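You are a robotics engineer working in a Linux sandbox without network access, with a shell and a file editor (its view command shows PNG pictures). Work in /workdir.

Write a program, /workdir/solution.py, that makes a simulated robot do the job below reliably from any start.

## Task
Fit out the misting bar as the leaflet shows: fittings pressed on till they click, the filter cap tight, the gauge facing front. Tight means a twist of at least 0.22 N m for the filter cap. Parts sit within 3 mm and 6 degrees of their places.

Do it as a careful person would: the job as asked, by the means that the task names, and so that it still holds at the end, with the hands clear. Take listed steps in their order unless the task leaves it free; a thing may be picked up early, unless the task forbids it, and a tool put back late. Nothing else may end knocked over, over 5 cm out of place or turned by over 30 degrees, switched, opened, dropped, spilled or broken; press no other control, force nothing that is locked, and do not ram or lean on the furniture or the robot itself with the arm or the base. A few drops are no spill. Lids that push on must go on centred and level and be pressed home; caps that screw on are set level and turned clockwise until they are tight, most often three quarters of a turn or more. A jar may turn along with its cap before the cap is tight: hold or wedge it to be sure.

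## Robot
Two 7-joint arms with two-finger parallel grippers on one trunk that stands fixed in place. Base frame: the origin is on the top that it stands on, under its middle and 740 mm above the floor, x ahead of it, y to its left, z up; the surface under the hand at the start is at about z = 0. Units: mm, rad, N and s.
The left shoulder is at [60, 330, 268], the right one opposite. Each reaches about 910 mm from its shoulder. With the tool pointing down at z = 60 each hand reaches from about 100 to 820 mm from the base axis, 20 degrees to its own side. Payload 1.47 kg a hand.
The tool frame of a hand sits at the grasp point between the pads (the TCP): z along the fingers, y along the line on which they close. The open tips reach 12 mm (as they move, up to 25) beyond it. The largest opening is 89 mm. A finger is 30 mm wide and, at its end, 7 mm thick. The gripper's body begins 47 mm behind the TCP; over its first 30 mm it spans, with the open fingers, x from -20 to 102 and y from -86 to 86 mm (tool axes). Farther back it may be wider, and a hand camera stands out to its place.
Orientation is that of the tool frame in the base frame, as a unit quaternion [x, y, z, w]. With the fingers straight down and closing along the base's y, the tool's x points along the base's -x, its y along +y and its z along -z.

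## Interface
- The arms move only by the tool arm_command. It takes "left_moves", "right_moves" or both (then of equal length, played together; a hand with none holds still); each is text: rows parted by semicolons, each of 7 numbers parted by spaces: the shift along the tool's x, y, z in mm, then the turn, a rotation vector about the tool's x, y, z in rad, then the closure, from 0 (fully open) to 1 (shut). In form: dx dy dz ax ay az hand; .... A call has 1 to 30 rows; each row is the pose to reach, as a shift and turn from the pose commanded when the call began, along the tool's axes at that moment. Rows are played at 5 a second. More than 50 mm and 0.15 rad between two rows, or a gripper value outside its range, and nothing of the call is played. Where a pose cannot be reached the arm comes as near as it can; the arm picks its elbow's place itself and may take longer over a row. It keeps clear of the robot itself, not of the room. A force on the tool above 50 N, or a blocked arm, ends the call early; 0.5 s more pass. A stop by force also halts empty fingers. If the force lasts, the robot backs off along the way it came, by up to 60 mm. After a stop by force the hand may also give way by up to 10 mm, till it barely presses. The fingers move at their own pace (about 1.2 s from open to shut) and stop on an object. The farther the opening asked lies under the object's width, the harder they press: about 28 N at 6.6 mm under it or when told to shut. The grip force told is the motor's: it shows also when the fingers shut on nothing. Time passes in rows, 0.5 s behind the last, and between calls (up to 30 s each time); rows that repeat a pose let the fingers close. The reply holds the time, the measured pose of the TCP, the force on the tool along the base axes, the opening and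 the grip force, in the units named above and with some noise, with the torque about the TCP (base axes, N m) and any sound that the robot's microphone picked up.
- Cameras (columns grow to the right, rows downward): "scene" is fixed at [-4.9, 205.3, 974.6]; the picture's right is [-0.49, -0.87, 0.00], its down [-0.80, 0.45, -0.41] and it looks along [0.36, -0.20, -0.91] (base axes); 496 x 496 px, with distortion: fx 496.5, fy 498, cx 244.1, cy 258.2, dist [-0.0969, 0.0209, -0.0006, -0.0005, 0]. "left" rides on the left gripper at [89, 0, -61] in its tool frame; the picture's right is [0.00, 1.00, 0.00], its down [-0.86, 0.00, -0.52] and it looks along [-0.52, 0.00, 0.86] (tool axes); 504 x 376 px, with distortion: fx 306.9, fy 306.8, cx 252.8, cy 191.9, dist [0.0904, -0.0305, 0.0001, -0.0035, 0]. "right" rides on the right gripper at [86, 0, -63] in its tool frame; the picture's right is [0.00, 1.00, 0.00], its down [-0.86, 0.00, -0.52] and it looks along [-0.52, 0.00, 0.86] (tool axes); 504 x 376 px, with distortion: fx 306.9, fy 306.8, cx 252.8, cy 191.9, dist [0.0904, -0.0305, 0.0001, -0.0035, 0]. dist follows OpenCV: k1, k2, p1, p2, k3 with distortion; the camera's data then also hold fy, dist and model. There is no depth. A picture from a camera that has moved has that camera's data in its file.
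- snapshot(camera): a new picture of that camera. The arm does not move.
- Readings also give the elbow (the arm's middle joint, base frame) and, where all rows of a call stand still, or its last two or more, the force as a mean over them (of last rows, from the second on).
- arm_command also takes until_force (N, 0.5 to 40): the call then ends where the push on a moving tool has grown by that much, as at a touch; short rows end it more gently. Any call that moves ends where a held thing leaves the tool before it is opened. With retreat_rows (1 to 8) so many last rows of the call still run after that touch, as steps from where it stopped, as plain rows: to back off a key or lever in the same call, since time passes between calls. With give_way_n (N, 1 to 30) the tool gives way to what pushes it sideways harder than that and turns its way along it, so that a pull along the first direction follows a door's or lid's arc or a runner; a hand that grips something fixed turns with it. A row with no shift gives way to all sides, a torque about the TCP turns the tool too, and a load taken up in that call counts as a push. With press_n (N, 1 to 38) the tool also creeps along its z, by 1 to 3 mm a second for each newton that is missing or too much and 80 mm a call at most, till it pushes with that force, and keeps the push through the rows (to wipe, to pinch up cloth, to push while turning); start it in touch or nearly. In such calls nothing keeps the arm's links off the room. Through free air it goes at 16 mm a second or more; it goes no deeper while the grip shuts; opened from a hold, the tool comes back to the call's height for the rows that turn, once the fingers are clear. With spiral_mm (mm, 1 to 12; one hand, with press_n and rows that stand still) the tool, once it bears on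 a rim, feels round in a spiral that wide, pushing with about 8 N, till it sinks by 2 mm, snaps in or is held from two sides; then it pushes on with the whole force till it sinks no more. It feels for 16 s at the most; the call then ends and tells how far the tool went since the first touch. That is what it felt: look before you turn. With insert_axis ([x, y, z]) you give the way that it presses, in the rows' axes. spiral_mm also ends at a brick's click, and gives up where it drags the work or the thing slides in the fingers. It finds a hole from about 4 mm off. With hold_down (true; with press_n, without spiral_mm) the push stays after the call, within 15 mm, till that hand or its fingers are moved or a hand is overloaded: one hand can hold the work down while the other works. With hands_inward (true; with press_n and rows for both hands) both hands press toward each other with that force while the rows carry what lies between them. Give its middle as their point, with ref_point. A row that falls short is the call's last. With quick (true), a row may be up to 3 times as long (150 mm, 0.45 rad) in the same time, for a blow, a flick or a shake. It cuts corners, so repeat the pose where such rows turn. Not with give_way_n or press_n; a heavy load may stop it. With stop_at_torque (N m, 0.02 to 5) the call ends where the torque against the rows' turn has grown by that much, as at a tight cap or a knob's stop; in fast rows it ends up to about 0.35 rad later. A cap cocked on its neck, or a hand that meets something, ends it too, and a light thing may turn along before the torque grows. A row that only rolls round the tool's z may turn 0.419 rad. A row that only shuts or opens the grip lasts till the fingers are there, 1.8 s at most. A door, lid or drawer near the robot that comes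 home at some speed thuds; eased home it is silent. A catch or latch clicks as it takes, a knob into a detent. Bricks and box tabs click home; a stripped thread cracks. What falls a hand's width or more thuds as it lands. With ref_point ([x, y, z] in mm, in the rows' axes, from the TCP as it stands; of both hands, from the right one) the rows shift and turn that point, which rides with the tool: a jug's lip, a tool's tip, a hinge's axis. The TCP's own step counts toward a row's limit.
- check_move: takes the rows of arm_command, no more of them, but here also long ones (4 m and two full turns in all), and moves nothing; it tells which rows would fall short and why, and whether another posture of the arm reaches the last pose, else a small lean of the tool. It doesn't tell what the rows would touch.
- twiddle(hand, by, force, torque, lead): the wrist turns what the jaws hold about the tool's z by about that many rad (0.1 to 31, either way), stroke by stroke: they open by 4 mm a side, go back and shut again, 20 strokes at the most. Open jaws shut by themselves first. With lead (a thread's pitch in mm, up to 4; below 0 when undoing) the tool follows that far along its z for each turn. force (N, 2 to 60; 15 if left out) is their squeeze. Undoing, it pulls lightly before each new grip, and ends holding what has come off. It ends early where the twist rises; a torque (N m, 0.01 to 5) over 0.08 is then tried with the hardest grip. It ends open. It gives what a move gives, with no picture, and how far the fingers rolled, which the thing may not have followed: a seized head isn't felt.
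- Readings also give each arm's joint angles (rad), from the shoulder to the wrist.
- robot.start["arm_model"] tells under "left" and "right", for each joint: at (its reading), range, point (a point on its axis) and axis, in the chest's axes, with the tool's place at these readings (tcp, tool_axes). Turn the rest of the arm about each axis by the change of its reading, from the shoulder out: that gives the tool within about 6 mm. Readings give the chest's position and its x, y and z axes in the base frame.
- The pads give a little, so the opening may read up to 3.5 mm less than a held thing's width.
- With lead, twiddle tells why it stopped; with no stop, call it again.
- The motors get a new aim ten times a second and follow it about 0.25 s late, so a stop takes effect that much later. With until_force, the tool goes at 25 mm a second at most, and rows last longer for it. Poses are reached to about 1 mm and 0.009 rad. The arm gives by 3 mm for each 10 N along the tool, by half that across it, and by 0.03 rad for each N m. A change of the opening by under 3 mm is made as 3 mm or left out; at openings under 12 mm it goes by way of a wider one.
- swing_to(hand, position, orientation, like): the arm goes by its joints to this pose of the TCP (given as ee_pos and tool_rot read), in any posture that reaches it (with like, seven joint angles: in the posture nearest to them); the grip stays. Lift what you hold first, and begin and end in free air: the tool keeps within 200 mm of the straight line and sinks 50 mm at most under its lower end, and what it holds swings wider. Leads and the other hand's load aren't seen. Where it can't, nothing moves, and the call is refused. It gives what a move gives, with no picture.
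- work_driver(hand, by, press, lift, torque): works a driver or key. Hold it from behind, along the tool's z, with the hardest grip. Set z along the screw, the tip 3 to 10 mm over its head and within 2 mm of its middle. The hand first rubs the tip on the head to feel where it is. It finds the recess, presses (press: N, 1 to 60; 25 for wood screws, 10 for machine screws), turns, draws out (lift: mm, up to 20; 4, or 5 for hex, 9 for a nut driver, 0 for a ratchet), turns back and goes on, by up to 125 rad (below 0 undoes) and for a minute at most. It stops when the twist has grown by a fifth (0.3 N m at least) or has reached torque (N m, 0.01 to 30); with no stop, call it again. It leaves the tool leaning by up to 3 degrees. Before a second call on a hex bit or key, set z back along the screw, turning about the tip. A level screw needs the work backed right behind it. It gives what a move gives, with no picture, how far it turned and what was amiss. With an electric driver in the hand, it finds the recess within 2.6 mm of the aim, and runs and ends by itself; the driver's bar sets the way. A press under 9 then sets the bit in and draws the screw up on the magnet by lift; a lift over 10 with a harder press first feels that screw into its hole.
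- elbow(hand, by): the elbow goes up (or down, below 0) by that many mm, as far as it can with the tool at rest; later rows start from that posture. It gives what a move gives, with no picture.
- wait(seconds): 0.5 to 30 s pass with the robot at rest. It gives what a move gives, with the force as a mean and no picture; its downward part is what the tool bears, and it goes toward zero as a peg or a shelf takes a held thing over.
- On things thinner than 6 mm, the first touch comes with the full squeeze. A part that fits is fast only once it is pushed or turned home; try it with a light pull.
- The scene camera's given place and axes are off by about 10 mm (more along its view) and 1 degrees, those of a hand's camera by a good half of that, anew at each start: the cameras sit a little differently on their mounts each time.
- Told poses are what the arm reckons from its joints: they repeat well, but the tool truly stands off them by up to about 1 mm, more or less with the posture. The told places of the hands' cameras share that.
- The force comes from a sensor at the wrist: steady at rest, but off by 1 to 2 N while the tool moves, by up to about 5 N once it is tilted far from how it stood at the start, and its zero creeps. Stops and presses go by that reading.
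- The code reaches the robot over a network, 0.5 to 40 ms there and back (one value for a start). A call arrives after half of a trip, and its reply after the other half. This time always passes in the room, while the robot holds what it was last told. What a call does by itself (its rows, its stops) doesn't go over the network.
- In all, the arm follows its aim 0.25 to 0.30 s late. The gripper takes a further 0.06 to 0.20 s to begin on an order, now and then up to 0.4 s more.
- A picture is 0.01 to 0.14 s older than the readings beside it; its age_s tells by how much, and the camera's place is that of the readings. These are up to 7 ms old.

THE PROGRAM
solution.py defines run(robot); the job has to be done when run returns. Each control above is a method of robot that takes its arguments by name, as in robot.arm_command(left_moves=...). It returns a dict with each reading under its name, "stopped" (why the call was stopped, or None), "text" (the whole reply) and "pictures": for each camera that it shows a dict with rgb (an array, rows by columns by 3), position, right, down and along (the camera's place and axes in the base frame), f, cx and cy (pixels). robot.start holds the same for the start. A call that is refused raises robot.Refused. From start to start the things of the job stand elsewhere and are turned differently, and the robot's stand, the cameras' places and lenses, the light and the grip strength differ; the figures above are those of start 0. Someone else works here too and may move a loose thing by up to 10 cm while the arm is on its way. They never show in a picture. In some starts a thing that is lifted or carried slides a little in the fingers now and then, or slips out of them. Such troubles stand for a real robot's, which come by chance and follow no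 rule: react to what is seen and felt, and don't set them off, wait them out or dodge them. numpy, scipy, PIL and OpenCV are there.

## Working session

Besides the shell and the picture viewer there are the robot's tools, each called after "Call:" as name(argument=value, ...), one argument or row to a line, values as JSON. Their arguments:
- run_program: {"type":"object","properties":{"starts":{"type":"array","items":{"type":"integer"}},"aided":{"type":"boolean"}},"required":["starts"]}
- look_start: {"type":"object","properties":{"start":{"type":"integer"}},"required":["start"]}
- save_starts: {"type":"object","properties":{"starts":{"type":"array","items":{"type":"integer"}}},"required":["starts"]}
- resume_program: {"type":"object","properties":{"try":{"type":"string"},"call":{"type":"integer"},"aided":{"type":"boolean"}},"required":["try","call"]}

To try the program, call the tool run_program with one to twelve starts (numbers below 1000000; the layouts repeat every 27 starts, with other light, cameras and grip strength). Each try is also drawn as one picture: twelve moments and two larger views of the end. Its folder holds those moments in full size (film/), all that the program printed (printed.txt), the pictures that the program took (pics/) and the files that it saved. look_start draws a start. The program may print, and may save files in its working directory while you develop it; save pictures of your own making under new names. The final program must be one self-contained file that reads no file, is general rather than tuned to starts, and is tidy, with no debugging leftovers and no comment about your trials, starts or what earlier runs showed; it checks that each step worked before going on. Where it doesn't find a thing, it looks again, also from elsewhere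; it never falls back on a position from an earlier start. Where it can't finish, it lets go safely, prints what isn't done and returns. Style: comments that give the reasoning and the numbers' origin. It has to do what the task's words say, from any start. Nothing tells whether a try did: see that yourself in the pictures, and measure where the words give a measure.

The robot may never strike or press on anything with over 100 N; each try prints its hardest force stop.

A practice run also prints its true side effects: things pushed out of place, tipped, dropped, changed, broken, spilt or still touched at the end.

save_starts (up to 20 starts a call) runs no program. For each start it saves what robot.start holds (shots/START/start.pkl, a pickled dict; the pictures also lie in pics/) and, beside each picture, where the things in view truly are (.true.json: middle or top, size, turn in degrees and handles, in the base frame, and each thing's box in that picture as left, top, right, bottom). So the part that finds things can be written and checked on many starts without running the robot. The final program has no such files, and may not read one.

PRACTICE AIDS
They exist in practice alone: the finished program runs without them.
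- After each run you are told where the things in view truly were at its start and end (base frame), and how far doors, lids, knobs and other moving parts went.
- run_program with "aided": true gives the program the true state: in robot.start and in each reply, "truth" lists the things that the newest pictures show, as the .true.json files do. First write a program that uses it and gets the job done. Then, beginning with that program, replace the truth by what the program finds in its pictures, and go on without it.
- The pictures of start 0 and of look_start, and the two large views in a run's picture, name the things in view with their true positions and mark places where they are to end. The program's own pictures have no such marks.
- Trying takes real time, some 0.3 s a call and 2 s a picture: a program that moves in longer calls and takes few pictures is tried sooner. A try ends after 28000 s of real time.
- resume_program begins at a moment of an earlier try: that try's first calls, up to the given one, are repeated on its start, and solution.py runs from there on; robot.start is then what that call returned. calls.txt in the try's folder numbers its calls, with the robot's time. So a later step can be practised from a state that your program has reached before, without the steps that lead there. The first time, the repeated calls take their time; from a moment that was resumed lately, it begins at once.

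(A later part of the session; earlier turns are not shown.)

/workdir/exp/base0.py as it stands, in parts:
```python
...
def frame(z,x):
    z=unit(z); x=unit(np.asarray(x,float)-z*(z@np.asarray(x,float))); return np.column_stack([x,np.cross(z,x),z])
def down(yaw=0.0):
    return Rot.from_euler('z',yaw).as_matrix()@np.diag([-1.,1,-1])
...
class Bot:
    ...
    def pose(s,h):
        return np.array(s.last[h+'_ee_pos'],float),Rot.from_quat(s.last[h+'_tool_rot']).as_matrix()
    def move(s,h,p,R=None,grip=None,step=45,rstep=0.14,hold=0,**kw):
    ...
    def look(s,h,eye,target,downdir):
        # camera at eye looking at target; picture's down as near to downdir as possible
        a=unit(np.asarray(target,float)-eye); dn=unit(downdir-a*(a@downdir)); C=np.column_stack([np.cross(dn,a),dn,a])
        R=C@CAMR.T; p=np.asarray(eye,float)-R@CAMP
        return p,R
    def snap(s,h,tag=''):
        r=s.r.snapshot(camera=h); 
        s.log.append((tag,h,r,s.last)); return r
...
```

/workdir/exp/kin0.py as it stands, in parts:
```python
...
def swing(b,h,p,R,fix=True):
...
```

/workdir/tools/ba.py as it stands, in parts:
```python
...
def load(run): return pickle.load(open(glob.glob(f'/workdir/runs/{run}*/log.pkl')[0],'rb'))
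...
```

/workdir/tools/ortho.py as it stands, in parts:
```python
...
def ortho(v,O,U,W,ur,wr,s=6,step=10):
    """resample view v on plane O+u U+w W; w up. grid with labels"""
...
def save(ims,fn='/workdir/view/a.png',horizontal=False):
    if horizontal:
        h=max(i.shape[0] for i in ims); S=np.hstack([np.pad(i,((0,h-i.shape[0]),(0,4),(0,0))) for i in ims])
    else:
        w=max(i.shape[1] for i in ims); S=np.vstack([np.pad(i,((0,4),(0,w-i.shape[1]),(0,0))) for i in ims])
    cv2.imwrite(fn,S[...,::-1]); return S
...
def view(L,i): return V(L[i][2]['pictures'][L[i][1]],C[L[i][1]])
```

View /workdir/view/a.png

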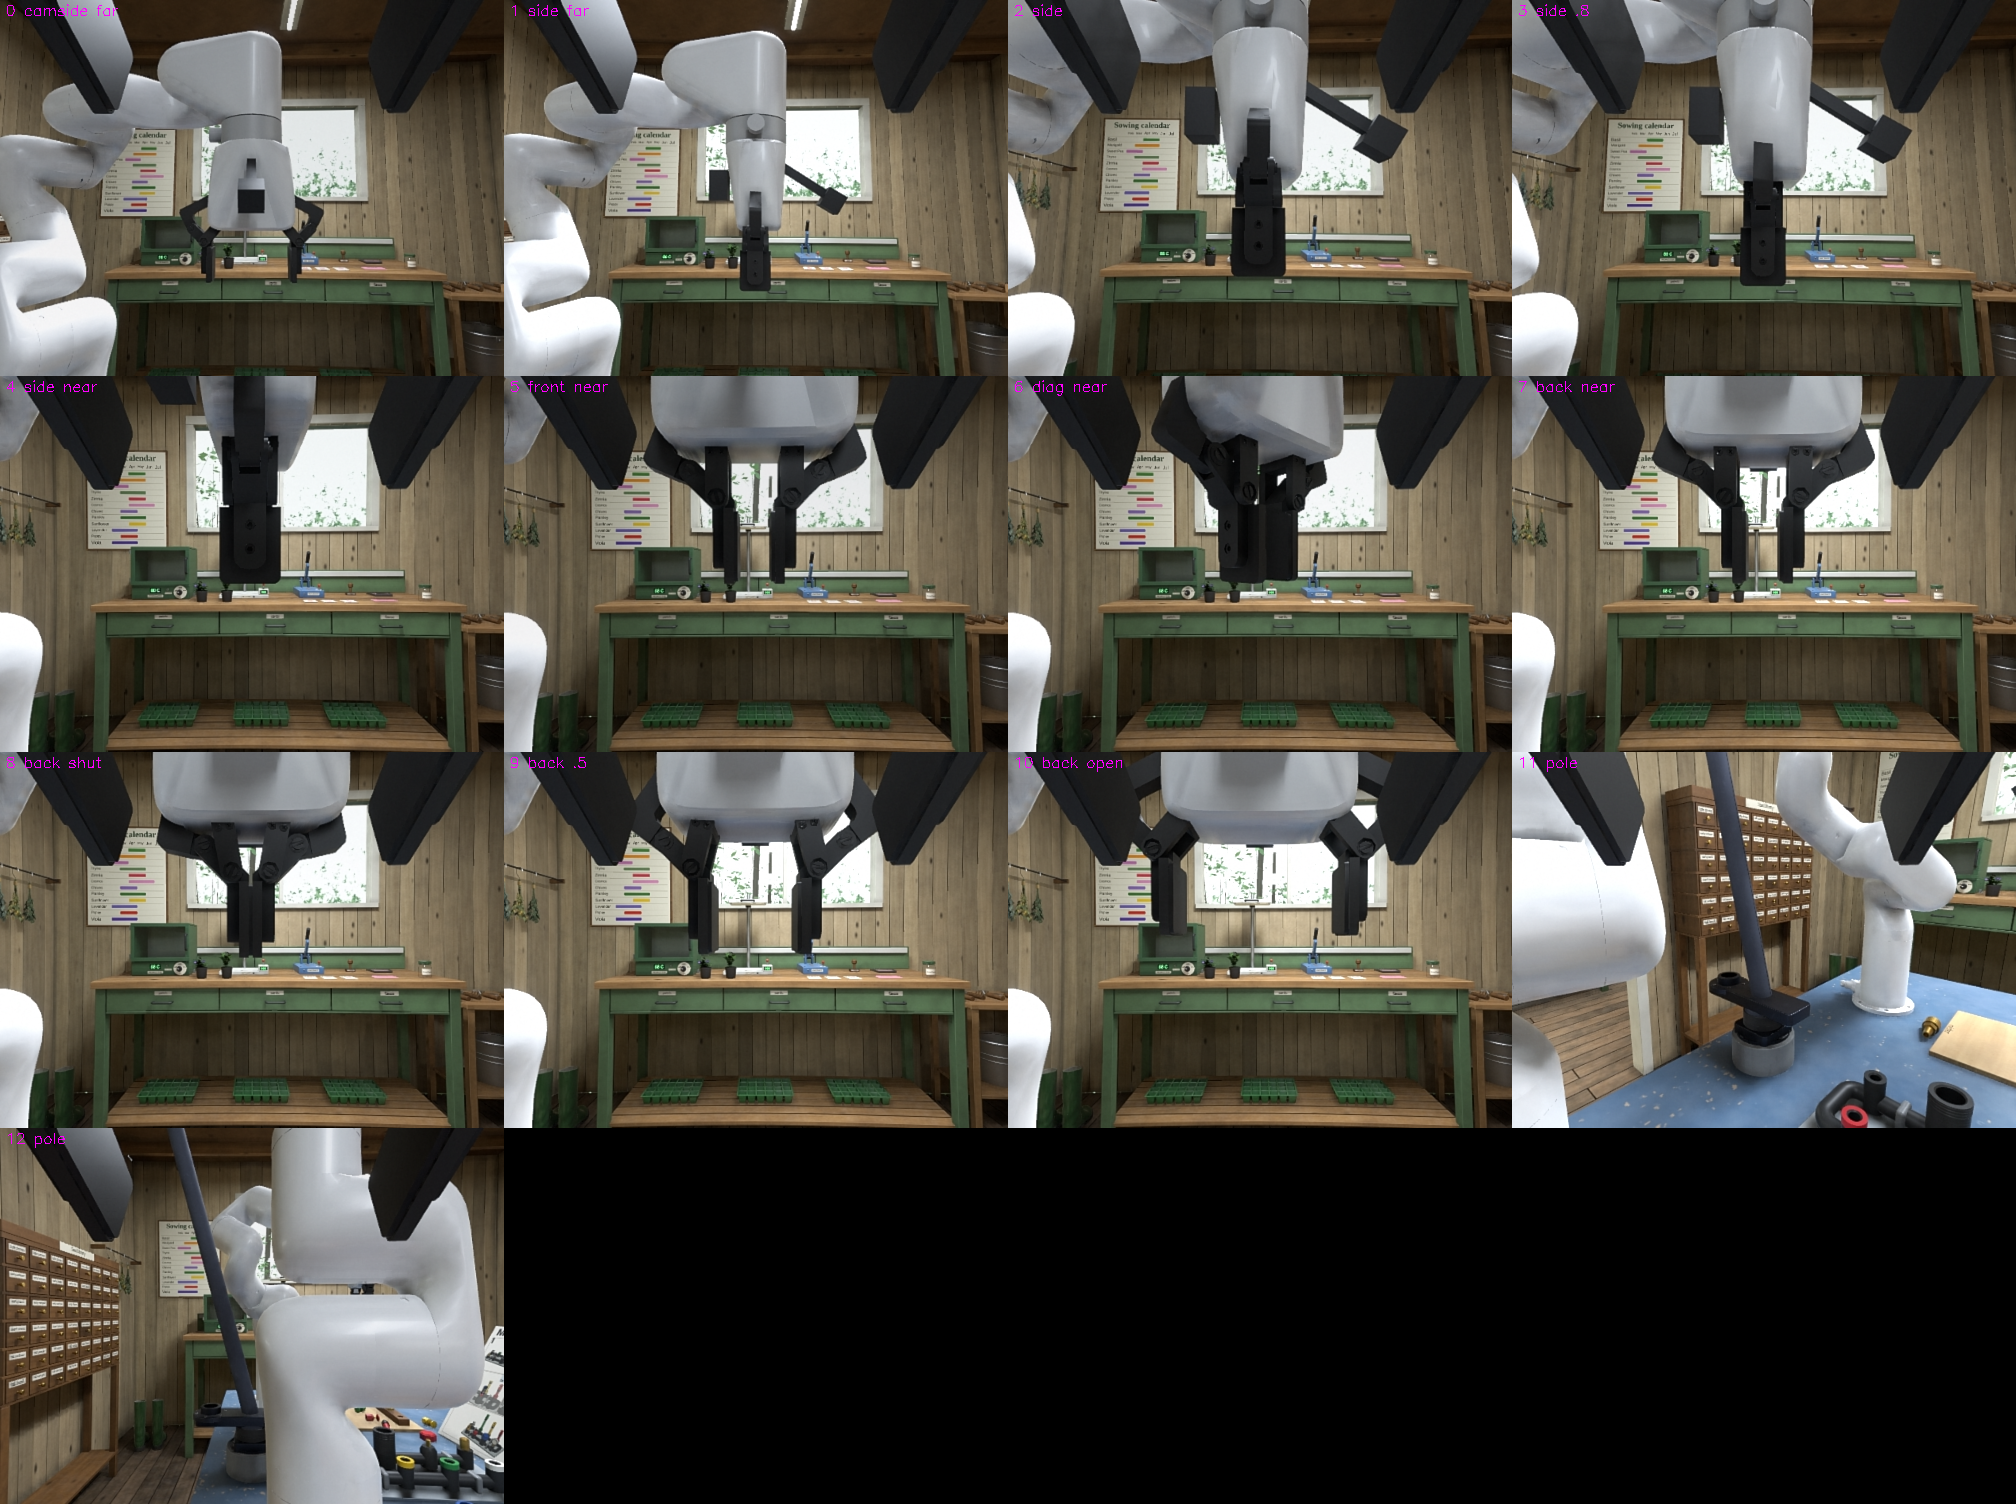

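```bash
cd /workdir && cat > /tmp/a.py <<'E'
import sys; sys.path.insert(0,'/workdir/tools')
from ortho import *
L=load('008')
def tool(i,ax,ur,wr,s,step,off=0):
    p=np.array(L[i][3]['left_ee_pos']); R=Rot.from_quat(L[i][3]['left_tool_rot']).as_matrix()
    v=view(L,i); n=R[:,1-ax]; n=n*np.sign(n@(v.p-p))
    return ortho(v,p+n*off,R[:,ax],-R[:,2],ur,wr,s,step)
r1=save([tool(0,1,(-240,240),(-30,330),2,20),tool(1,0,(-240,240),(-30,330),2,20)],horizontal=True)
r2=save([tool(3,0,(-70,120),(-30,150),3.5,10),tool(4,0,(-30,30),(-30,60),7,5,14),tool(7,1,(-60,60),(-30,60),7,5,14)],horizontal=True)
r3=save([tool(8,1,(-60,60),(-30,60),4.5,10,14),tool(9,1,(-75,75),(-30,60),4.5,10,14),tool(10,1,(-80,80),(-30,60),4.5,10,14)],horizontal=True)
save([r1,r2,r3])
E
python3 /tmp/a.py
```

```text
(no output)
```

View /workdir/view/a.png

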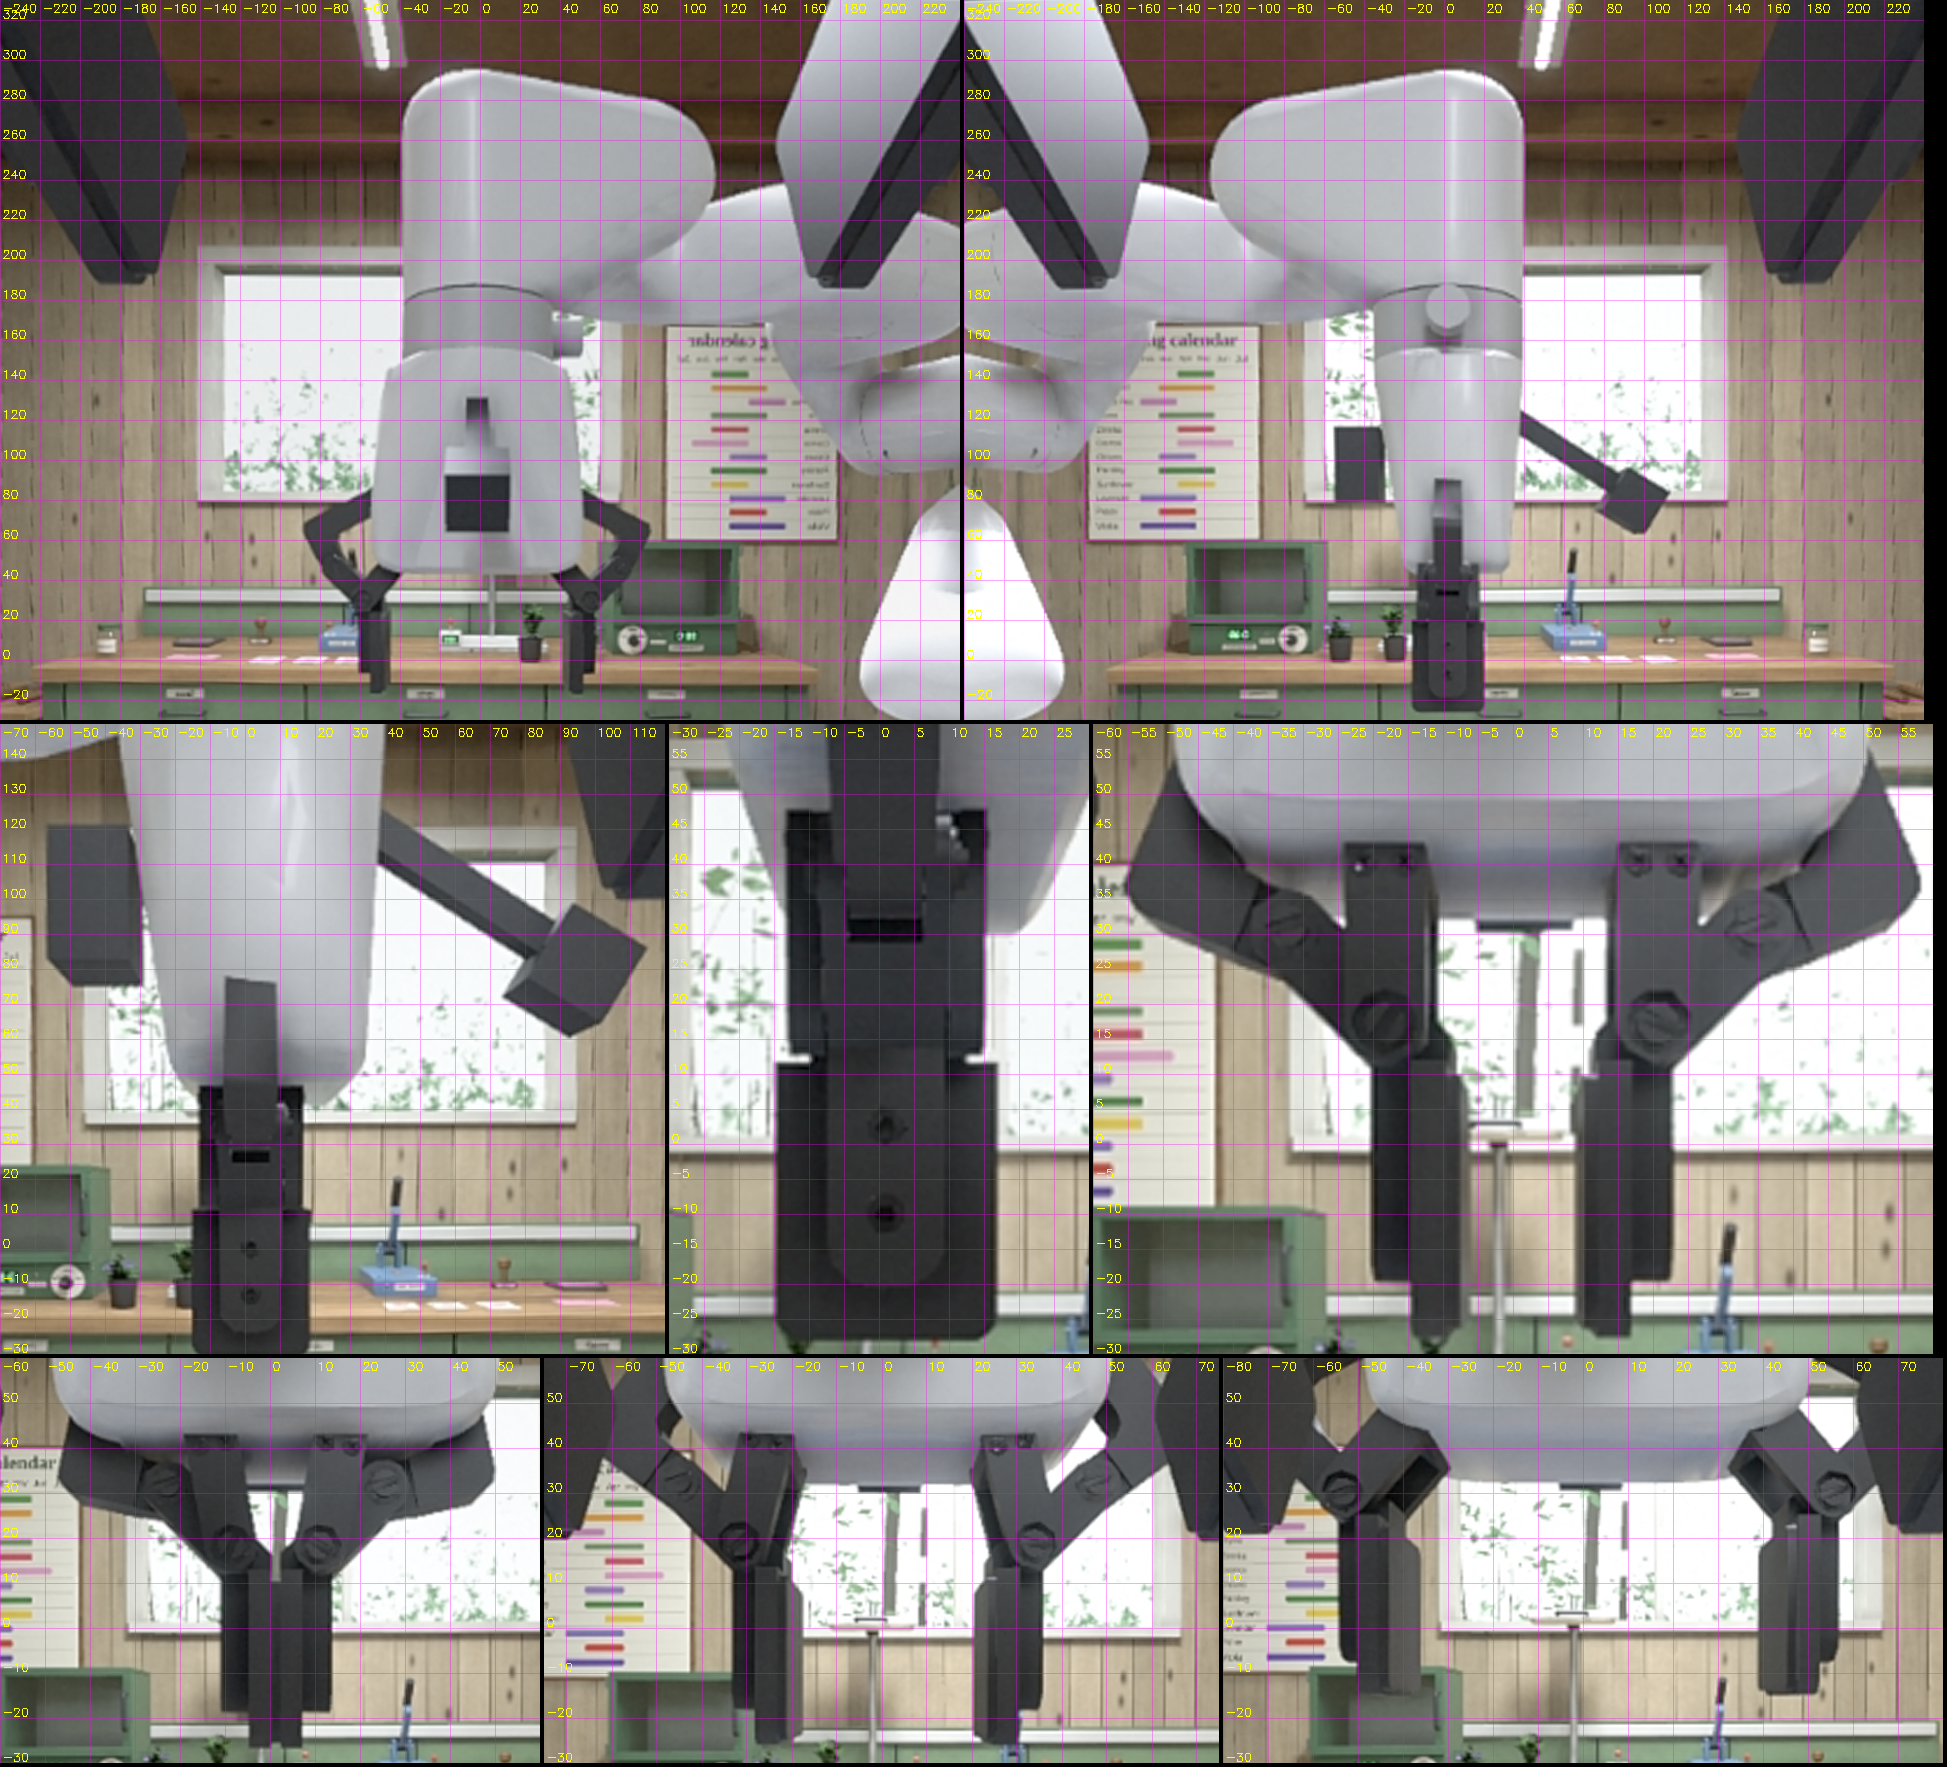

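```bash
cd /workdir
cat >> exp/kin0.py <<'E'
def extra(r):
    return {k:v for k,v in r.items() if not k.startswith(('left_','right_','chest','left j','right j')) and k not in('text','pictures','truth','t') and v is not None}
def st(b,h,tag=''):
    r=b.last; print(tag,'p',np.array(r[h+'_ee_pos']),'F',np.array(r[h+'_contact_force']),'T',np.array(r[h+'_wrist_torque']),'gap',r[h+'_finger_gap'],r[h+'_gripper_force'],extra(r))
def rel(b,h,d,w=(0,0,0),n=1,hold=0,grip=None,**kw):
    if grip is not None: b.grip[h]=grip
    R=b.pose(h)[1]; d=R.T@np.asarray(d,float); w=R.T@np.asarray(w,float)
    rows=['%.2f %.2f %.2f %.4f %.4f %.4f %.3f'%(*(d*t),*(w*t),b.grip[h]) for t in [(k+1)/n for k in range(n)]+[1]*hold]
    b.last=b.r.arm_command(**{h+'_moves':';'.join(rows)},**kw); return b.last
def clo(gap): return 1-gap/88.8
def tr(r,name):
    for t in r.get('truth',[]):
        if t['name']==name: return t['centre'],t['yaw'],t['tilt']
E
cat > exp/e5.py <<'E'
VERB=False
def run(robot):
    b=Bot(robot); h='left'
    swing(b,'right',[330,-330,300],down(0))
    swing(b,h,[260,110,120],down(np.pi/2))
    for gap in (88.8,60,40,20,0):
        b.move(h,[260,110,35],down(np.pi/2),grip=clo(gap),hold=4)
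        rel(b,h,[0,0,-25],n=20,until_force=3); st(b,h,'touch %d'%gap)
        rel(b,h,[0,0,-1],hold=2); st(b,h,'   more')
    b.move(h,[260,110,200],grip=clo(35))
    R=down(np.pi/2)
    b.move(h,[390,290,200],R); b.move(h,[390,290,111],R,hold=1)
    rel(b,h,[0,0,0],grip=1); st(b,h,'grip')
    rel(b,h,[0,0,30],n=6); st(b,h,'lift'); b.snap(h,'held')
    b.move(h,[390,290,260]); S=np.array([256.76,-67.75,51.2])
    swing(b,h,[S[0],S[1],220],R)
    # riser foot is 100 under the TCP
    for off in (3,2,1.5,1,0):
        b.move(h,S+[off,0,100+4],R,hold=1); st(b,h,'over %.1f'%off)
        rel(b,h,[0,0,-24],n=24,until_force=3); st(b,h,'  touch')
        if off: rel(b,h,[0,0,20],n=2)
    b.snap(h,'in')
    for k in range(16):
        rel(b,h,[0,0,-1],hold=2); st(b,h,'step')
        if b.last['stopped']: break
    b.snap(h,'in'); print(tr(b.last,'yellow riser pipe'))
    b.move(h,b.pose(h)[0],grip=clo(35),hold=3); st(b,h,'open')
    rel(b,h,[0,0,80],n=2); r=b.snap(h,'done'); print(tr(r,'yellow riser pipe'),tr(r,'misting bar stand'))
    b.save()
E
cat exp/base0.py exp/kin0.py exp/e5.py > solution.py
```

```text
(no output)
```

Call:
run_program(
  starts=[0],
  aided=true,
)

```text
start 0: the program ran to its end; ended at 95 s after 60 calls; force stops 0; side effects: none; picture: runs/009_start0/film.png
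truly, at the start (base frame, mm): misting bar stand middle [277.0, -33.0, 37.0], turned 179.0 degrees; filter screen middle [267.0, -199.0, 34.0], turned 42.0 degrees; red riser pipe middle [332.0, 173.0, 14.0], turned -149.0 degrees; red mist nozzle middle [323.0, 242.0, 18.0], turned -90.0 degrees; yellow riser pipe middle [390.0, 290.0, 61.0], turned -90.0 degrees; yellow mist nozzle middle [467.0, 238.0, 9.0], turned 13.0 degrees; green riser pipe middle [390.0, 350.0, 74.0], turned -90.0 degrees; green mist nozzle middle [317.0, 316.0, 18.0], turned 132.0 degrees; filter cap middle [300.0, -348.0, 22.0], turned -96.0 degrees; pressure gauge middle [379.0, -357.0, 47.0], turned -96.0 degrees; end stopper middle [224.0, -357.0, 20.0], turned -29.0 degrees; tap grip middle [415.0, 152.0, 8.0], turned -116.0 degrees; hose coupling middle [173.0, 258.0, 13.0], turned -177.0 degrees; leaflet middle [568.0, -20.0, 133.0], turned -85.0 degrees; ware board middle [310.0, 290.0, 13.0], turned -90.0 degrees
truly, at the end (base frame, mm): misting bar stand middle [277.0, -33.0, 37.0], turned 179.0 degrees; filter screen middle [267.0, -199.0, 34.0], turned 42.0 degrees; red mist nozzle middle [323.0, 242.0, 18.0], turned -92.0 degrees; yellow riser pipe middle [256.0, -68.0, 88.0], turned -90.0 degrees; yellow mist nozzle middle [467.0, 238.0, 9.0], turned 13.0 degrees; green riser pipe middle [390.0, 350.0, 74.0], turned -90.0 degrees; green mist nozzle middle [317.0, 316.0, 18.0], turned 129.0 degrees; filter cap middle [300.0, -348.0, 22.0], turned -96.0 degrees; pressure gauge middle [379.0, -357.0, 47.0], turned -96.0 degrees; end stopper middle [224.0, -357.0, 20.0], turned -29.0 degrees; tap grip middle [415.0, 152.0, 8.0], turned -116.0 degrees; hose coupling middle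 [173.0, 258.0, 13.0], turned -177.0 degrees; ware board middle [305.0, -303.0, 13.0], turned -96.0 degrees; leaflet middle [568.0, -20.0, 133.0], turned -85.0 degrees; tea towel middle [283.0, -554.0, 18.0], its own corners [[276.0, -541.0, 1.0], [230.0, -646.0, 5.0], [239.0, -639.0, 14.0], [391.0, -478.0, 1.0]], 30% lying open; ware board middle [310.0, 290.0, 13.0], turned -90.0 degrees
0.2 -0.3  0. ] T [ 0.04 -0.03  0.01] gap 16.8 27.9 {}
  touch p [258.  -68.2 151.9] F [-0.4 -0.5 -0.1] T [-0.01  0.01  0.  ] gap 16.8 27.9 {'stopped': "stopped in row 6 (left hand): the force on the tool changed by as much as was asked; the commanded pose now lies on the row's line, as far along as the tool got", 'stopped in row 6 (left hand)': "the force on the tool changed by as much as was asked; the commanded pose now lies on the row's line, as far along as the tool got"}
over 0.0 p [256.9 -67.2 155.1] F [-0.1 -0.3 -0.2] T [ 0.03 -0.01  0.  ] gap 16.8 27.8 {}
  touch p [256.5 -67.7 138.3] F [ 0.2 -0.3  0.7] T [-0.01  0.02  0.  ] gap 16.8 28.3 {'stopped': "stopped in row 19 (left hand): the force on the tool changed by as much as was asked; the commanded pose now lies on the row's line, as far along as the tool got", 'stopped in row 19 (left hand)': "the force on the tool changed by as much as was asked; the commanded pose now lies on the row's line, as far along as the tool got"}
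step p [256.6 -67.9 138.2] F [0.1 0.2 2.7] T [0.   0.04 0.  ] gap 16.8 28.5 {}
step p [257.  -67.8 138.2] F [-0.6 -0.4  4.1] T [0.03 0.06 0.  ] gap 16.8 27.9 {}
step p [257.  -68.2 138.2] F [-1.   0.7  6.3] T [0.12 0.06 0.  ] gap 16.8 28.0 {}
step p [256.9 -68.  138.2] F [-0.9  0.6  7.7] T [0.08 0.05 0.  ] gap 16.8 27.7 {}
step p [256.9 -68.  138.2] F [-1.2  1.1  9.4] T [0.09 0.08 0.  ] gap 16.8 27.6 {}
step p [257.  -68.2 138.2] F [-1.4  2.  11.3] T [0.11 0.13 0.  ] gap 16.8 28.5 {}
step p [257.1 -68.6 138.1] F [-1.8  2.2 12.8] T [0.16 0.12 0.  ] gap 16.8 28.1 {}
step p [257.2 -69.3 138.1] F [-2.1  2.6 14.3] T [0.14 0.14 0.  ] gap 16.8 28.0 {}
step p [257.2 -69.3 138. ] F [-2.1  2.2 14.2] T [0.18 0.14 0.  ] gap 16.8 28.2 {}
step p [257.4 -69.7 137.9] F [-2.4  2.5 17.1] T [0.1  0.14 0.  ] gap 16.8 27.7 {}
step p [258.  -70.4 137.8] F [-2.4  2.2 16.8] T [0.13 0.17 0.  ] gap 16.8 28.0 {}
step p [258.  -70.8 137.6] F [-2.3  1.5 17.9] T [0.06 0.17 0.  ] gap 16.8 28.1 {}
step p [258.1 -71.1 137.5] F [-2.5  1.5 19.6] T [0.1  0.18 0.  ] gap 16.8 27.5 {}
step p [258.3 -71.7 137.3] F [-2.6  1.8 21. ] T [0.07 0.22 0.  ] gap 16.8 27.9 {}
step p [257.5 -71.  136.8] F [-3.8  4.6 23.5] T [0.01 0.12 0.04] gap 16.8 27.8 {'heard': 'snap'}
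step p [257.6 -71.  136.8] F [-4.1  4.4 24.2] T [0.06 0.13 0.01] gap 16.8 28.0 {}
([257.0, -70.0, 88.0], -90.0, 2)
open p [256.1 -69.  136.4] F [0.3 0.  0.1] T [0.   0.05 0.01] gap 35.3 0.0 {}
([256.0, -68.0, 88.0], -90.0, 0) ([277.0, -33.0, 37.0], 179.0, 0)
```

```bash
cd /workdir && head -22 runs/009*/printed.txt | cut -c1-260
```

```text
touch 88 p [260.3 109.4  13.1] F [-0.3  0.   0.5] T [ 0.   -0.02  0.  ] gap 88.8 0.0 {'stopped': "stopped in row 20 (left hand): the force on the tool changed by as much as was asked; the commanded pose now lies on the row's line, as far along as the tool got"
   more p [260.5 109.3  13. ] F [-0.2  0.7  2.6] T [-0.07 -0.04  0.02] gap 88.8 0.6 {}
touch 60 p [259.9 110.1  22.1] F [ 0.2 -0.3  0.1] T [ 0.04  0.02 -0.01] gap 59.9 0.2 {'stopped': "stopped in row 12 (left hand): the force on the tool changed by as much as was asked; the commanded pose now lies on the row's line, as far along as the tool got"
   more p [260. 110.  22.] F [-0.7  0.7  2.9] T [ 0.01 -0.01 -0.01] gap 59.9 0.2 {}
touch 40 p [260.3 109.8  25.2] F [-0.2  0.   0.5] T [-0.02  0.01  0.  ] gap 40.0 0.1 {'stopped': "stopped in row 9 (left hand): the force on the tool changed by as much as was asked; the commanded pose now lies on the row's line, as far along as the tool got",
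   more p [259.8 110.1  25.1] F [0.2 0.5 2.8] T [-0.04 -0.1   0.01] gap 40.0 0.4 {}
touch 20 p [259.8 110.4  26.1] F [ 0.   0.  -0.2] T [-0.03 -0.01  0.  ] gap 19.9 0.1 {'stopped': "stopped in row 8 (left hand): the force on the tool changed by as much as was asked; the commanded pose now lies on the row's line, as far along as the tool got",
   more p [259.9 110.4  26. ] F [-0.8  0.8  2.7] T [-0.02 -0.04  0.  ] gap 19.9 0.1 {}
touch 0 p [260.  110.   25.2] F [-0.2 -0.1  0.3] T [ 0.02 -0.03  0.  ] gap 0.0 22.8 {'stopped': "stopped in row 10 (left hand): the force on the tool changed by as much as was asked; the commanded pose now lies on the row's line, as far along as the tool got",
   more p [260.  110.   25.1] F [-0.9  0.6  3.2] T [ 0.03 -0.01  0.  ] gap 0.0 23.3 {}
grip p [390.1 289.8 110.4] F [-0.2  0.   0. ] T [-0.01 -0.02  0.  ] gap 16.8 28.1 {}
lift p [390.8 290.4 140.5] F [ 0.  -0.3 -0.3] T [ 0.03  0.   -0.01] gap 16.8 28.3 {}
over 3.0 p [258.6 -68.9 155.6] F [0.1 0.2 0. ] T [-0.03  0.02  0.  ] gap 16.8 27.8 {}
  touch p [259.  -69.  153.2] F [-0.1 -0.1  0.4] T [-0.01  0.01  0.  ] gap 16.8 28.1 {'stopped': "stopped in row 6 (left hand): the force on the tool changed by as much as was asked; the commanded pose now lies on the row's line, as far along as the tool got",
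over 2.0 p [258.8 -68.4 155.3] F [ 0.  -0.1 -0.2] T [0.   0.01 0.  ] gap 16.8 27.6 {}
  touch p [259.  -68.5 153.3] F [-0.2 -0.2  0.6] T [0.03 0.01 0.  ] gap 16.8 28.7 {'stopped': "stopped in row 6 (left hand): the force on the tool changed by as much as was asked; the commanded pose now lies on the row's line, as far along as the tool got", 's
over 1.5 p [257.8 -67.8 154.9] F [0.  0.3 0.1] T [-0.05  0.01  0.  ] gap 16.8 27.6 {}
  touch p [257.9 -68.1 151.8] F [-0.3 -0.3  0.2] T [-0.04  0.04  0.  ] gap 16.8 27.5 {'stopped': "stopped in row 6 (left hand): the force on the tool changed by as much as was asked; the commanded pose now lies on the row's line, as far along as the tool got",
over 1.0 p [258.3 -67.5 154.7] F [-0.2 -0.3  0. ] T [ 0.04 -0.03  0.01] gap 16.8 27.9 {}
  touch p [258.  -68.2 151.9] F [-0.4 -0.5 -0.1] T [-0.01  0.01  0.  ] gap 16.8 27.9 {'stopped': "stopped in row 6 (left hand): the force on the tool changed by as much as was asked; the commanded pose now lies on the row's line, as far along as the tool got",
over 0.0 p [256.9 -67.2 155.1] F [-0.1 -0.3 -0.2] T [ 0.03 -0.01  0.  ] gap 16.8 27.8 {}
  touch p [256.5 -67.7 138.3] F [ 0.2 -0.3  0.7] T [-0.01  0.02  0.  ] gap 16.8 28.3 {'stopped': "stopped in row 19 (left hand): the force on the tool changed by as much as was asked; the commanded pose now lies on the row's line, as far along as the tool got"
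```

```bash
cd /workdir
cat > exp/base1.py <<'E'
class Bot2(Bot):
    def __init__(s,robot):
        super().__init__(robot); s.cmd={h:s.pose(h) for h in ('left','right')}
    def move(s,h,p=None,R=None,grip=None,step=45,rstep=0.14,hold=0,**kw):
        p0,R0=s.cmd[h]
        p=p0 if p is None else np.asarray(p,float); R=R0 if R is None else R
        if grip is not None: s.grip[h]=grip
        d=R0.T@(p-p0); w=Rot.from_matrix(R0.T@R).as_rotvec()
        n=max(1,int(np.ceil(max(np.linalg.norm(d)/step,np.linalg.norm(w)/rstep))))
        rows=['%.2f %.2f %.2f %.4f %.4f %.4f %.3f'%(*(d*t),*(w*t),s.grip[h]) for t in [(k+1)/n for k in range(n)]+[1]*hold]
        s.last=s.r.arm_command(**{h+'_moves':';'.join(rows)},**kw)
        if 'press_n' in kw: s.cmd[h]=(s.pose(h)[0],R)
        elif s.last['stopped']:
            t=np.clip((s.pose(h)[0]-p0)@(p-p0)/max((p-p0)@(p-p0),1e-9),0,1) if np.linalg.norm(d)>0.5 else np.clip(Rot.from_matrix(R0.T@s.pose(h)[1]).as_rotvec()@w/max(w@w,1e-9),0,1)
            s.cmd[h]=(p0+t*(p-p0),R0@Rot.from_rotvec(w*t).as_matrix())
        else: s.cmd[h]=(p,R)
        return s.last
    def by(s,h,d,**kw): return s.move(h,s.cmd[h][0]+np.asarray(d,float),**kw)
    def swing(s,h,p,R):
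        ok=swing(s,h,p,R)
        if ok: s.cmd[h]=(np.asarray(p,float),R)
        else: raise SystemExit
    def st(s,h,tag=''):
        r=s.last; p,R=s.pose(h)
        print(tag,'p',p,'e',p-s.cmd[h][0],(Rot.from_matrix(R@s.cmd[h][1].T).as_rotvec()*57.3).round(1),'F',np.array(r[h+'_contact_force']),'T',np.array(r[h+'_wrist_torque']),'g',r[h+'_finger_gap'],r[h+'_gripper_force'],r.get('heard',''),(r['stopped'] or '')[:17],'t',r['t'])
Z=np.array([0,0,1.])
def tilted(heading_deg,theta_deg,cam_up):
    """hand leaning by theta toward heading; returns R"""
    a=np.array([np.cos(np.radians(heading_deg)),np.sin(np.radians(heading_deg)),0]); t=np.radians(theta_deg)
    z=-Z*np.cos(t)-a*np.sin(t); x=(Z*np.sin(t)-a*np.cos(t))*(1 if cam_up else -1)
    return frame(z,x)
def press(b,h,xy,top,R,tag,F=40):
    b.move(h,[*xy,top+25.2+8],R,grip=1,hold=2); b.by(h,[0,0,-22],step=2,until_force=3); b.st(h,tag+' touch')
    for k in range(8):
        b.by(h,[0,0,-2],hold=1); b.st(h,'  push')
        if b.last.get('heard') or b.last[h+'_contact_force'][2]>F or b.last['stopped']: break
    b.by(h,[0,0,40]); b.st(h,'  up')
SO=np.array([277.37,-33.38,0]); SR=Rot.from_euler('z',178.87,degrees=True).as_matrix()
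def sock(x,y,z=0): return SO+SR@np.array([x,y,z],float)
VERB=False
E
cat > exp/e6.py <<'E'
def run(robot):
    b=Bot2(robot); h='left'
    b.swing('right',[330,-330,300],down(0))
    R=down(np.pi/2)
    b.swing(h,[390,290,220],R); b.st(h,'sw')
    b.move(h,[390,290,111],R,grip=clo(35)); b.st(h,'down'); b.move(h,hold=1); b.st(h,'rest')
    b.move(h,grip=1); b.st(h,'grip')
    b.by(h,[0,0,150]); b.st(h,'lift')
    S=sock(20,35)
    b.swing(h,S+[0,0,220],R); b.st(h,'sw')
    b.move(h,S+[1.5,0,158]); b.st(h,'over')
    b.by(h,[0,0,-26],step=2,until_force=8); b.st(h,'in')
    b.move(h,grip=clo(35)); b.st(h,'open'); b.by(h,[0,0,60]); 
    press(b,h,S[:2],140,R,'riser')
    b.move(h,S+[0,0,260],grip=clo(30))
    # red nozzle lying at (323,242,17.3), top end toward +x
    R=tilted(0,40,True); g=np.array([323-16+9,242,17.3]); loc=np.array([0,0,0.])
    # lowest pad corner 1.5 above the board; chord centred on g
    cx=-15*np.sign(R[2,0]); corner=R@np.array([cx,0,26.1]); th=np.radians(40); hgt=17.3-10.5
    mid=(hgt/np.tan(th)-hgt*np.tan(th))/2
    P=g+np.array([mid,0,-hgt])-corner; print('tcp',P,'grasp in tool',R.T@(g-P))
    b.swing(h,P+[0,0,200],R); b.move(h,P+[0,0,40]); b.snap(h,'pre'); b.move(h,P,step=15); b.st(h,'at')
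    b.move(h,grip=1); b.st(h,'grip'); b.snap(h,'grip'); b.by(h,[0,0,180]); b.st(h,'lift'); r=b.snap(h,'lift'); print(tr(r,'red mist nozzle'))
    foot=R.T@(np.array([323-16,242,17.3])-P); axis=R.T@np.array([1.,0,0])
    R2=tilted(120,50,False); print('axis',R2@axis)
    T=S+[0,0,138.5]-R2@foot
    b.swing(h,T+[0,0,70],R2); b.move(h,T+[0,0,6],step=20); b.st(h,'over'); r=b.snap(h,'over'); print(tr(r,'red mist nozzle'),tr(r,'yellow riser pipe'))
    p,Rr=b.look('right',S+[60,-160,180],S+[0,0,135],Z); b.swing('right',p,Rr); b.snap('right','over')
    b.by(h,[0,0,-22],step=2,until_force=6); b.st(h,'in'); r=b.snap(h,'in'); b.snap('right','in'); print(tr(r,'red mist nozzle'))
    b.move(h,grip=clo(30)); b.st(h,'open'); b.by(h,-R2[:,2]*60,step=15); r=b.snap(h,'left'); b.snap('right','left');print(tr(r,'red mist nozzle'))
    b.swing('right',[330,-330,300],down(0))
    b.swing(h,S+[0,0,260],down(np.pi/2)); press(b,h,S[:2],163,down(np.pi/2),'nozzle'); r=b.snap(h,'pressed');print(tr(r,'red mist nozzle'),tr(r,'misting bar stand'))
    b.save()
E
cat exp/base0.py exp/kin0.py exp/base1.py exp/e6.py > solution.py
```

```text
(no output)
```

Call:
run_program(
  starts=[0],
  aided=true,
)

```text
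start 0: the program ran to its end; ended at 43 s after 32 calls; force stops 0; side effects: mist nozzle red is still touched; picture: runs/010_start0/film.png
truly, at the start (base frame, mm): misting bar stand middle [277.0, -33.0, 37.0], turned 179.0 degrees; filter screen middle [267.0, -199.0, 34.0], turned 42.0 degrees; red riser pipe middle [332.0, 173.0, 14.0], turned -149.0 degrees; red mist nozzle middle [323.0, 242.0, 18.0], turned -90.0 degrees; yellow riser pipe middle [390.0, 290.0, 61.0], turned -90.0 degrees; yellow mist nozzle middle [467.0, 238.0, 9.0], turned 13.0 degrees; green riser pipe middle [390.0, 350.0, 74.0], turned -90.0 degrees; green mist nozzle middle [317.0, 316.0, 18.0], turned 132.0 degrees; filter cap middle [300.0, -348.0, 22.0], turned -96.0 degrees; pressure gauge middle [379.0, -357.0, 47.0], turned -96.0 degrees; end stopper middle [224.0, -357.0, 20.0], turned -29.0 degrees; tap grip middle [415.0, 152.0, 8.0], turned -116.0 degrees; hose coupling middle [173.0, 258.0, 13.0], turned -177.0 degrees; leaflet middle [568.0, -20.0, 133.0], turned -85.0 degrees; ware board middle [310.0, 290.0, 13.0], turned -90.0 degrees
truly, at the end (base frame, mm): misting bar stand middle [277.0, -33.0, 37.0], turned 179.0 degrees; filter screen middle [267.0, -199.0, 34.0], turned 42.0 degrees; red riser pipe middle [332.0, 173.0, 14.0], turned -148.0 degrees; red mist nozzle middle [323.0, 243.0, 199.0], turned -86.0 degrees; yellow riser pipe middle [256.0, -68.0, 88.0], turned -102.0 degrees; green riser pipe middle [389.0, 350.0, 74.0], turned -90.0 degrees; green mist nozzle middle [316.0, 316.0, 18.0], turned 129.0 degrees; filter cap middle [300.0, -348.0, 22.0], turned -96.0 degrees; pressure gauge middle [379.0, -357.0, 47.0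], turned -96.0 degrees; end stopper middle [224.0, -357.0, 20.0], turned -29.0 degrees; tap grip middle [415.0, 152.0, 8.0], turned -116.0 degrees; hose coupling middle [173.0, 258.0, 13.0], turned -177.0 degrees; ware board middle [309.0, 290.0, 13.0], turned -90.0 degrees; ware board middle [305.0, -303.0, 13.0], turned -96.0 degrees; tea towel middle [283.0, -554.0, 18.0], its own corners [[276.0, -541.0, 1.0], [230.0, -646.0, 5.0], [239.0, -639.0, 14.0], [391.0, -478.0, 1.0]], 30% lying open; leaflet middle [568.0, -20.0, 133.0], turned -85.0 degrees
-0.2  0. ] [ 0.2  0.2 -0.1] F [0.  0.1 0. ] T [-0.02  0.   -0.01] g 16.8 28.0   t 14.1
sw p [256.2 -68.3 220. ] e [-0.48 -0.32  0.  ] [0. 0. 0.] F [-0.1  0.3 -0.3] T [-0.05 -0.01  0.  ] g 16.8 28.2   t 16.1
over p [257.8 -67.6 157.2] e [-0.38  0.38 -0.8 ] [0. 0. 0.] F [-0.1  0.  -0.4] T [ 0.   -0.02  0.  ] g 16.8 28.0   t 17.1
in p [258.5 -68.7 153.1] e [ 0.32 -0.72  0.  ] [-0.2  0.   0. ] F [-0.3 -0.4  0.3] T [-0.01 -0.04 -0.01] g 16.8 27.9  stopped in row 7  t 19.0
open p [257.9 -68.2 153.1] e [-0.28 -0.22  0.  ] [-0.2  0.   0. ] F [-0.2 -0.2 -0.1] T [ 0.02 -0.03 -0.01] g 35.3 0.2   t 20.2
riser touch p [256.3 -68.5 164.8] e [-0.38 -0.52  0.  ] [-0.2  0.   0. ] F [-0.1  0.   0.8] T [-0.01 -0.02 -0.01] g 0.0 20.8  stopped in row 7  t 24.2
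  push p [257.  -68.2 164.7] e [ 0.32 -0.22  1.9 ] [-0.2 -0.1  0. ] F [ 0.  -0.2  3.4] T [ 0.01  0.04 -0.01] g 0.0 20.1   t 25.2
  push p [257.5 -69.4 164.5] e [ 0.82 -1.42  3.7 ] [-0.3 -0.2  0. ] F [-0.5  0.6  6.7] T [-0.04  0.01  0.  ] g 0.0 21.0   t 26.2
  push p [257.2 -69.4 164.5] e [ 0.52 -1.42  5.7 ] [-0.5 -0.2  0. ] F [-0.2  0.4  9.6] T [0.   0.06 0.  ] g 0.0 22.0   t 27.2
  push p [257.9 -70.5 164.5] e [ 1.22 -2.52  7.7 ] [-0.6 -0.2  0. ] F [-0.8  0.5 12.4] T [ 0.04  0.02 -0.01] g 0.0 22.2   t 28.2
  push p [257.8 -70.7 164.4] e [ 1.12 -2.72  9.6 ] [-0.6 -0.3  0. ] F [-0.4  0.3 15.2] T [0.03 0.06 0.  ] g 0.0 22.3   t 29.2
  push p [258.4 -72.  164.2] e [ 1.72 -4.02 11.4 ] [-0.9 -0.4  0. ] F [-0.3  0.3 18.1] T [0.02 0.07 0.  ] g 0.0 22.1   t 30.2
  push p [258.8 -72.4 164.1] e [ 2.12 -4.42 13.3 ] [-1.1 -0.4  0. ] F [-0.4  0.  19.7] T [ 0.06  0.08 -0.01] g 0.0 22.3   t 31.2
  push p [258.6 -71.9 163.5] e [ 1.92 -3.92 14.7 ] [-0.9 -0.2 -0.2] F [-2.5  3.4 23.6] T [0.11 0.07 0.  ] g 0.0 22.1 snap  t 32.2
  up p [256.5 -68.  188.2] e [-0.18 -0.02 -0.6 ] [-0.2  0.   0. ] F [ 0.1  0.1 -0.7] T [-0.02  0.02 -0.01] g 0.0 20.2   t 33.0
tcp [322.49 242.    40.14] grasp in tool [-9.71  0.   21.66]
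at p [322.5 241.8  39.7] e [ 0.01 -0.2  -0.44] [0.  0.1 0.1] F [-0.1  0.   0.3] T [ 0.   -0.07  0.03] g 30.0 0.1   t 40.1
grip p [322.4 241.8  39.7] e [-0.09 -0.2  -0.44] [0.  0.1 0.1] F [-0.1  0.1  0.1] T [-0.02 -0.06  0.04] g 18.5 28.0   t 41.3
lift p [322.1 241.8 220.8] e [-0.39 -0.2   0.66] [0.  0.1 0. ] F [ 0.1  0.1 -0.3] T [-0.02  0.02  0.04] g 18.5 27.6   t 43.0
([323.0, 243.0, 199.0], -86.0, 91)
axis [-0. -0.  1.]
refused it found no way there; nothing moved [245.27 -48.2  223.99] [ 0.96 -0.37  0.    2.56 -2.43 -0.11 -0.77]
```

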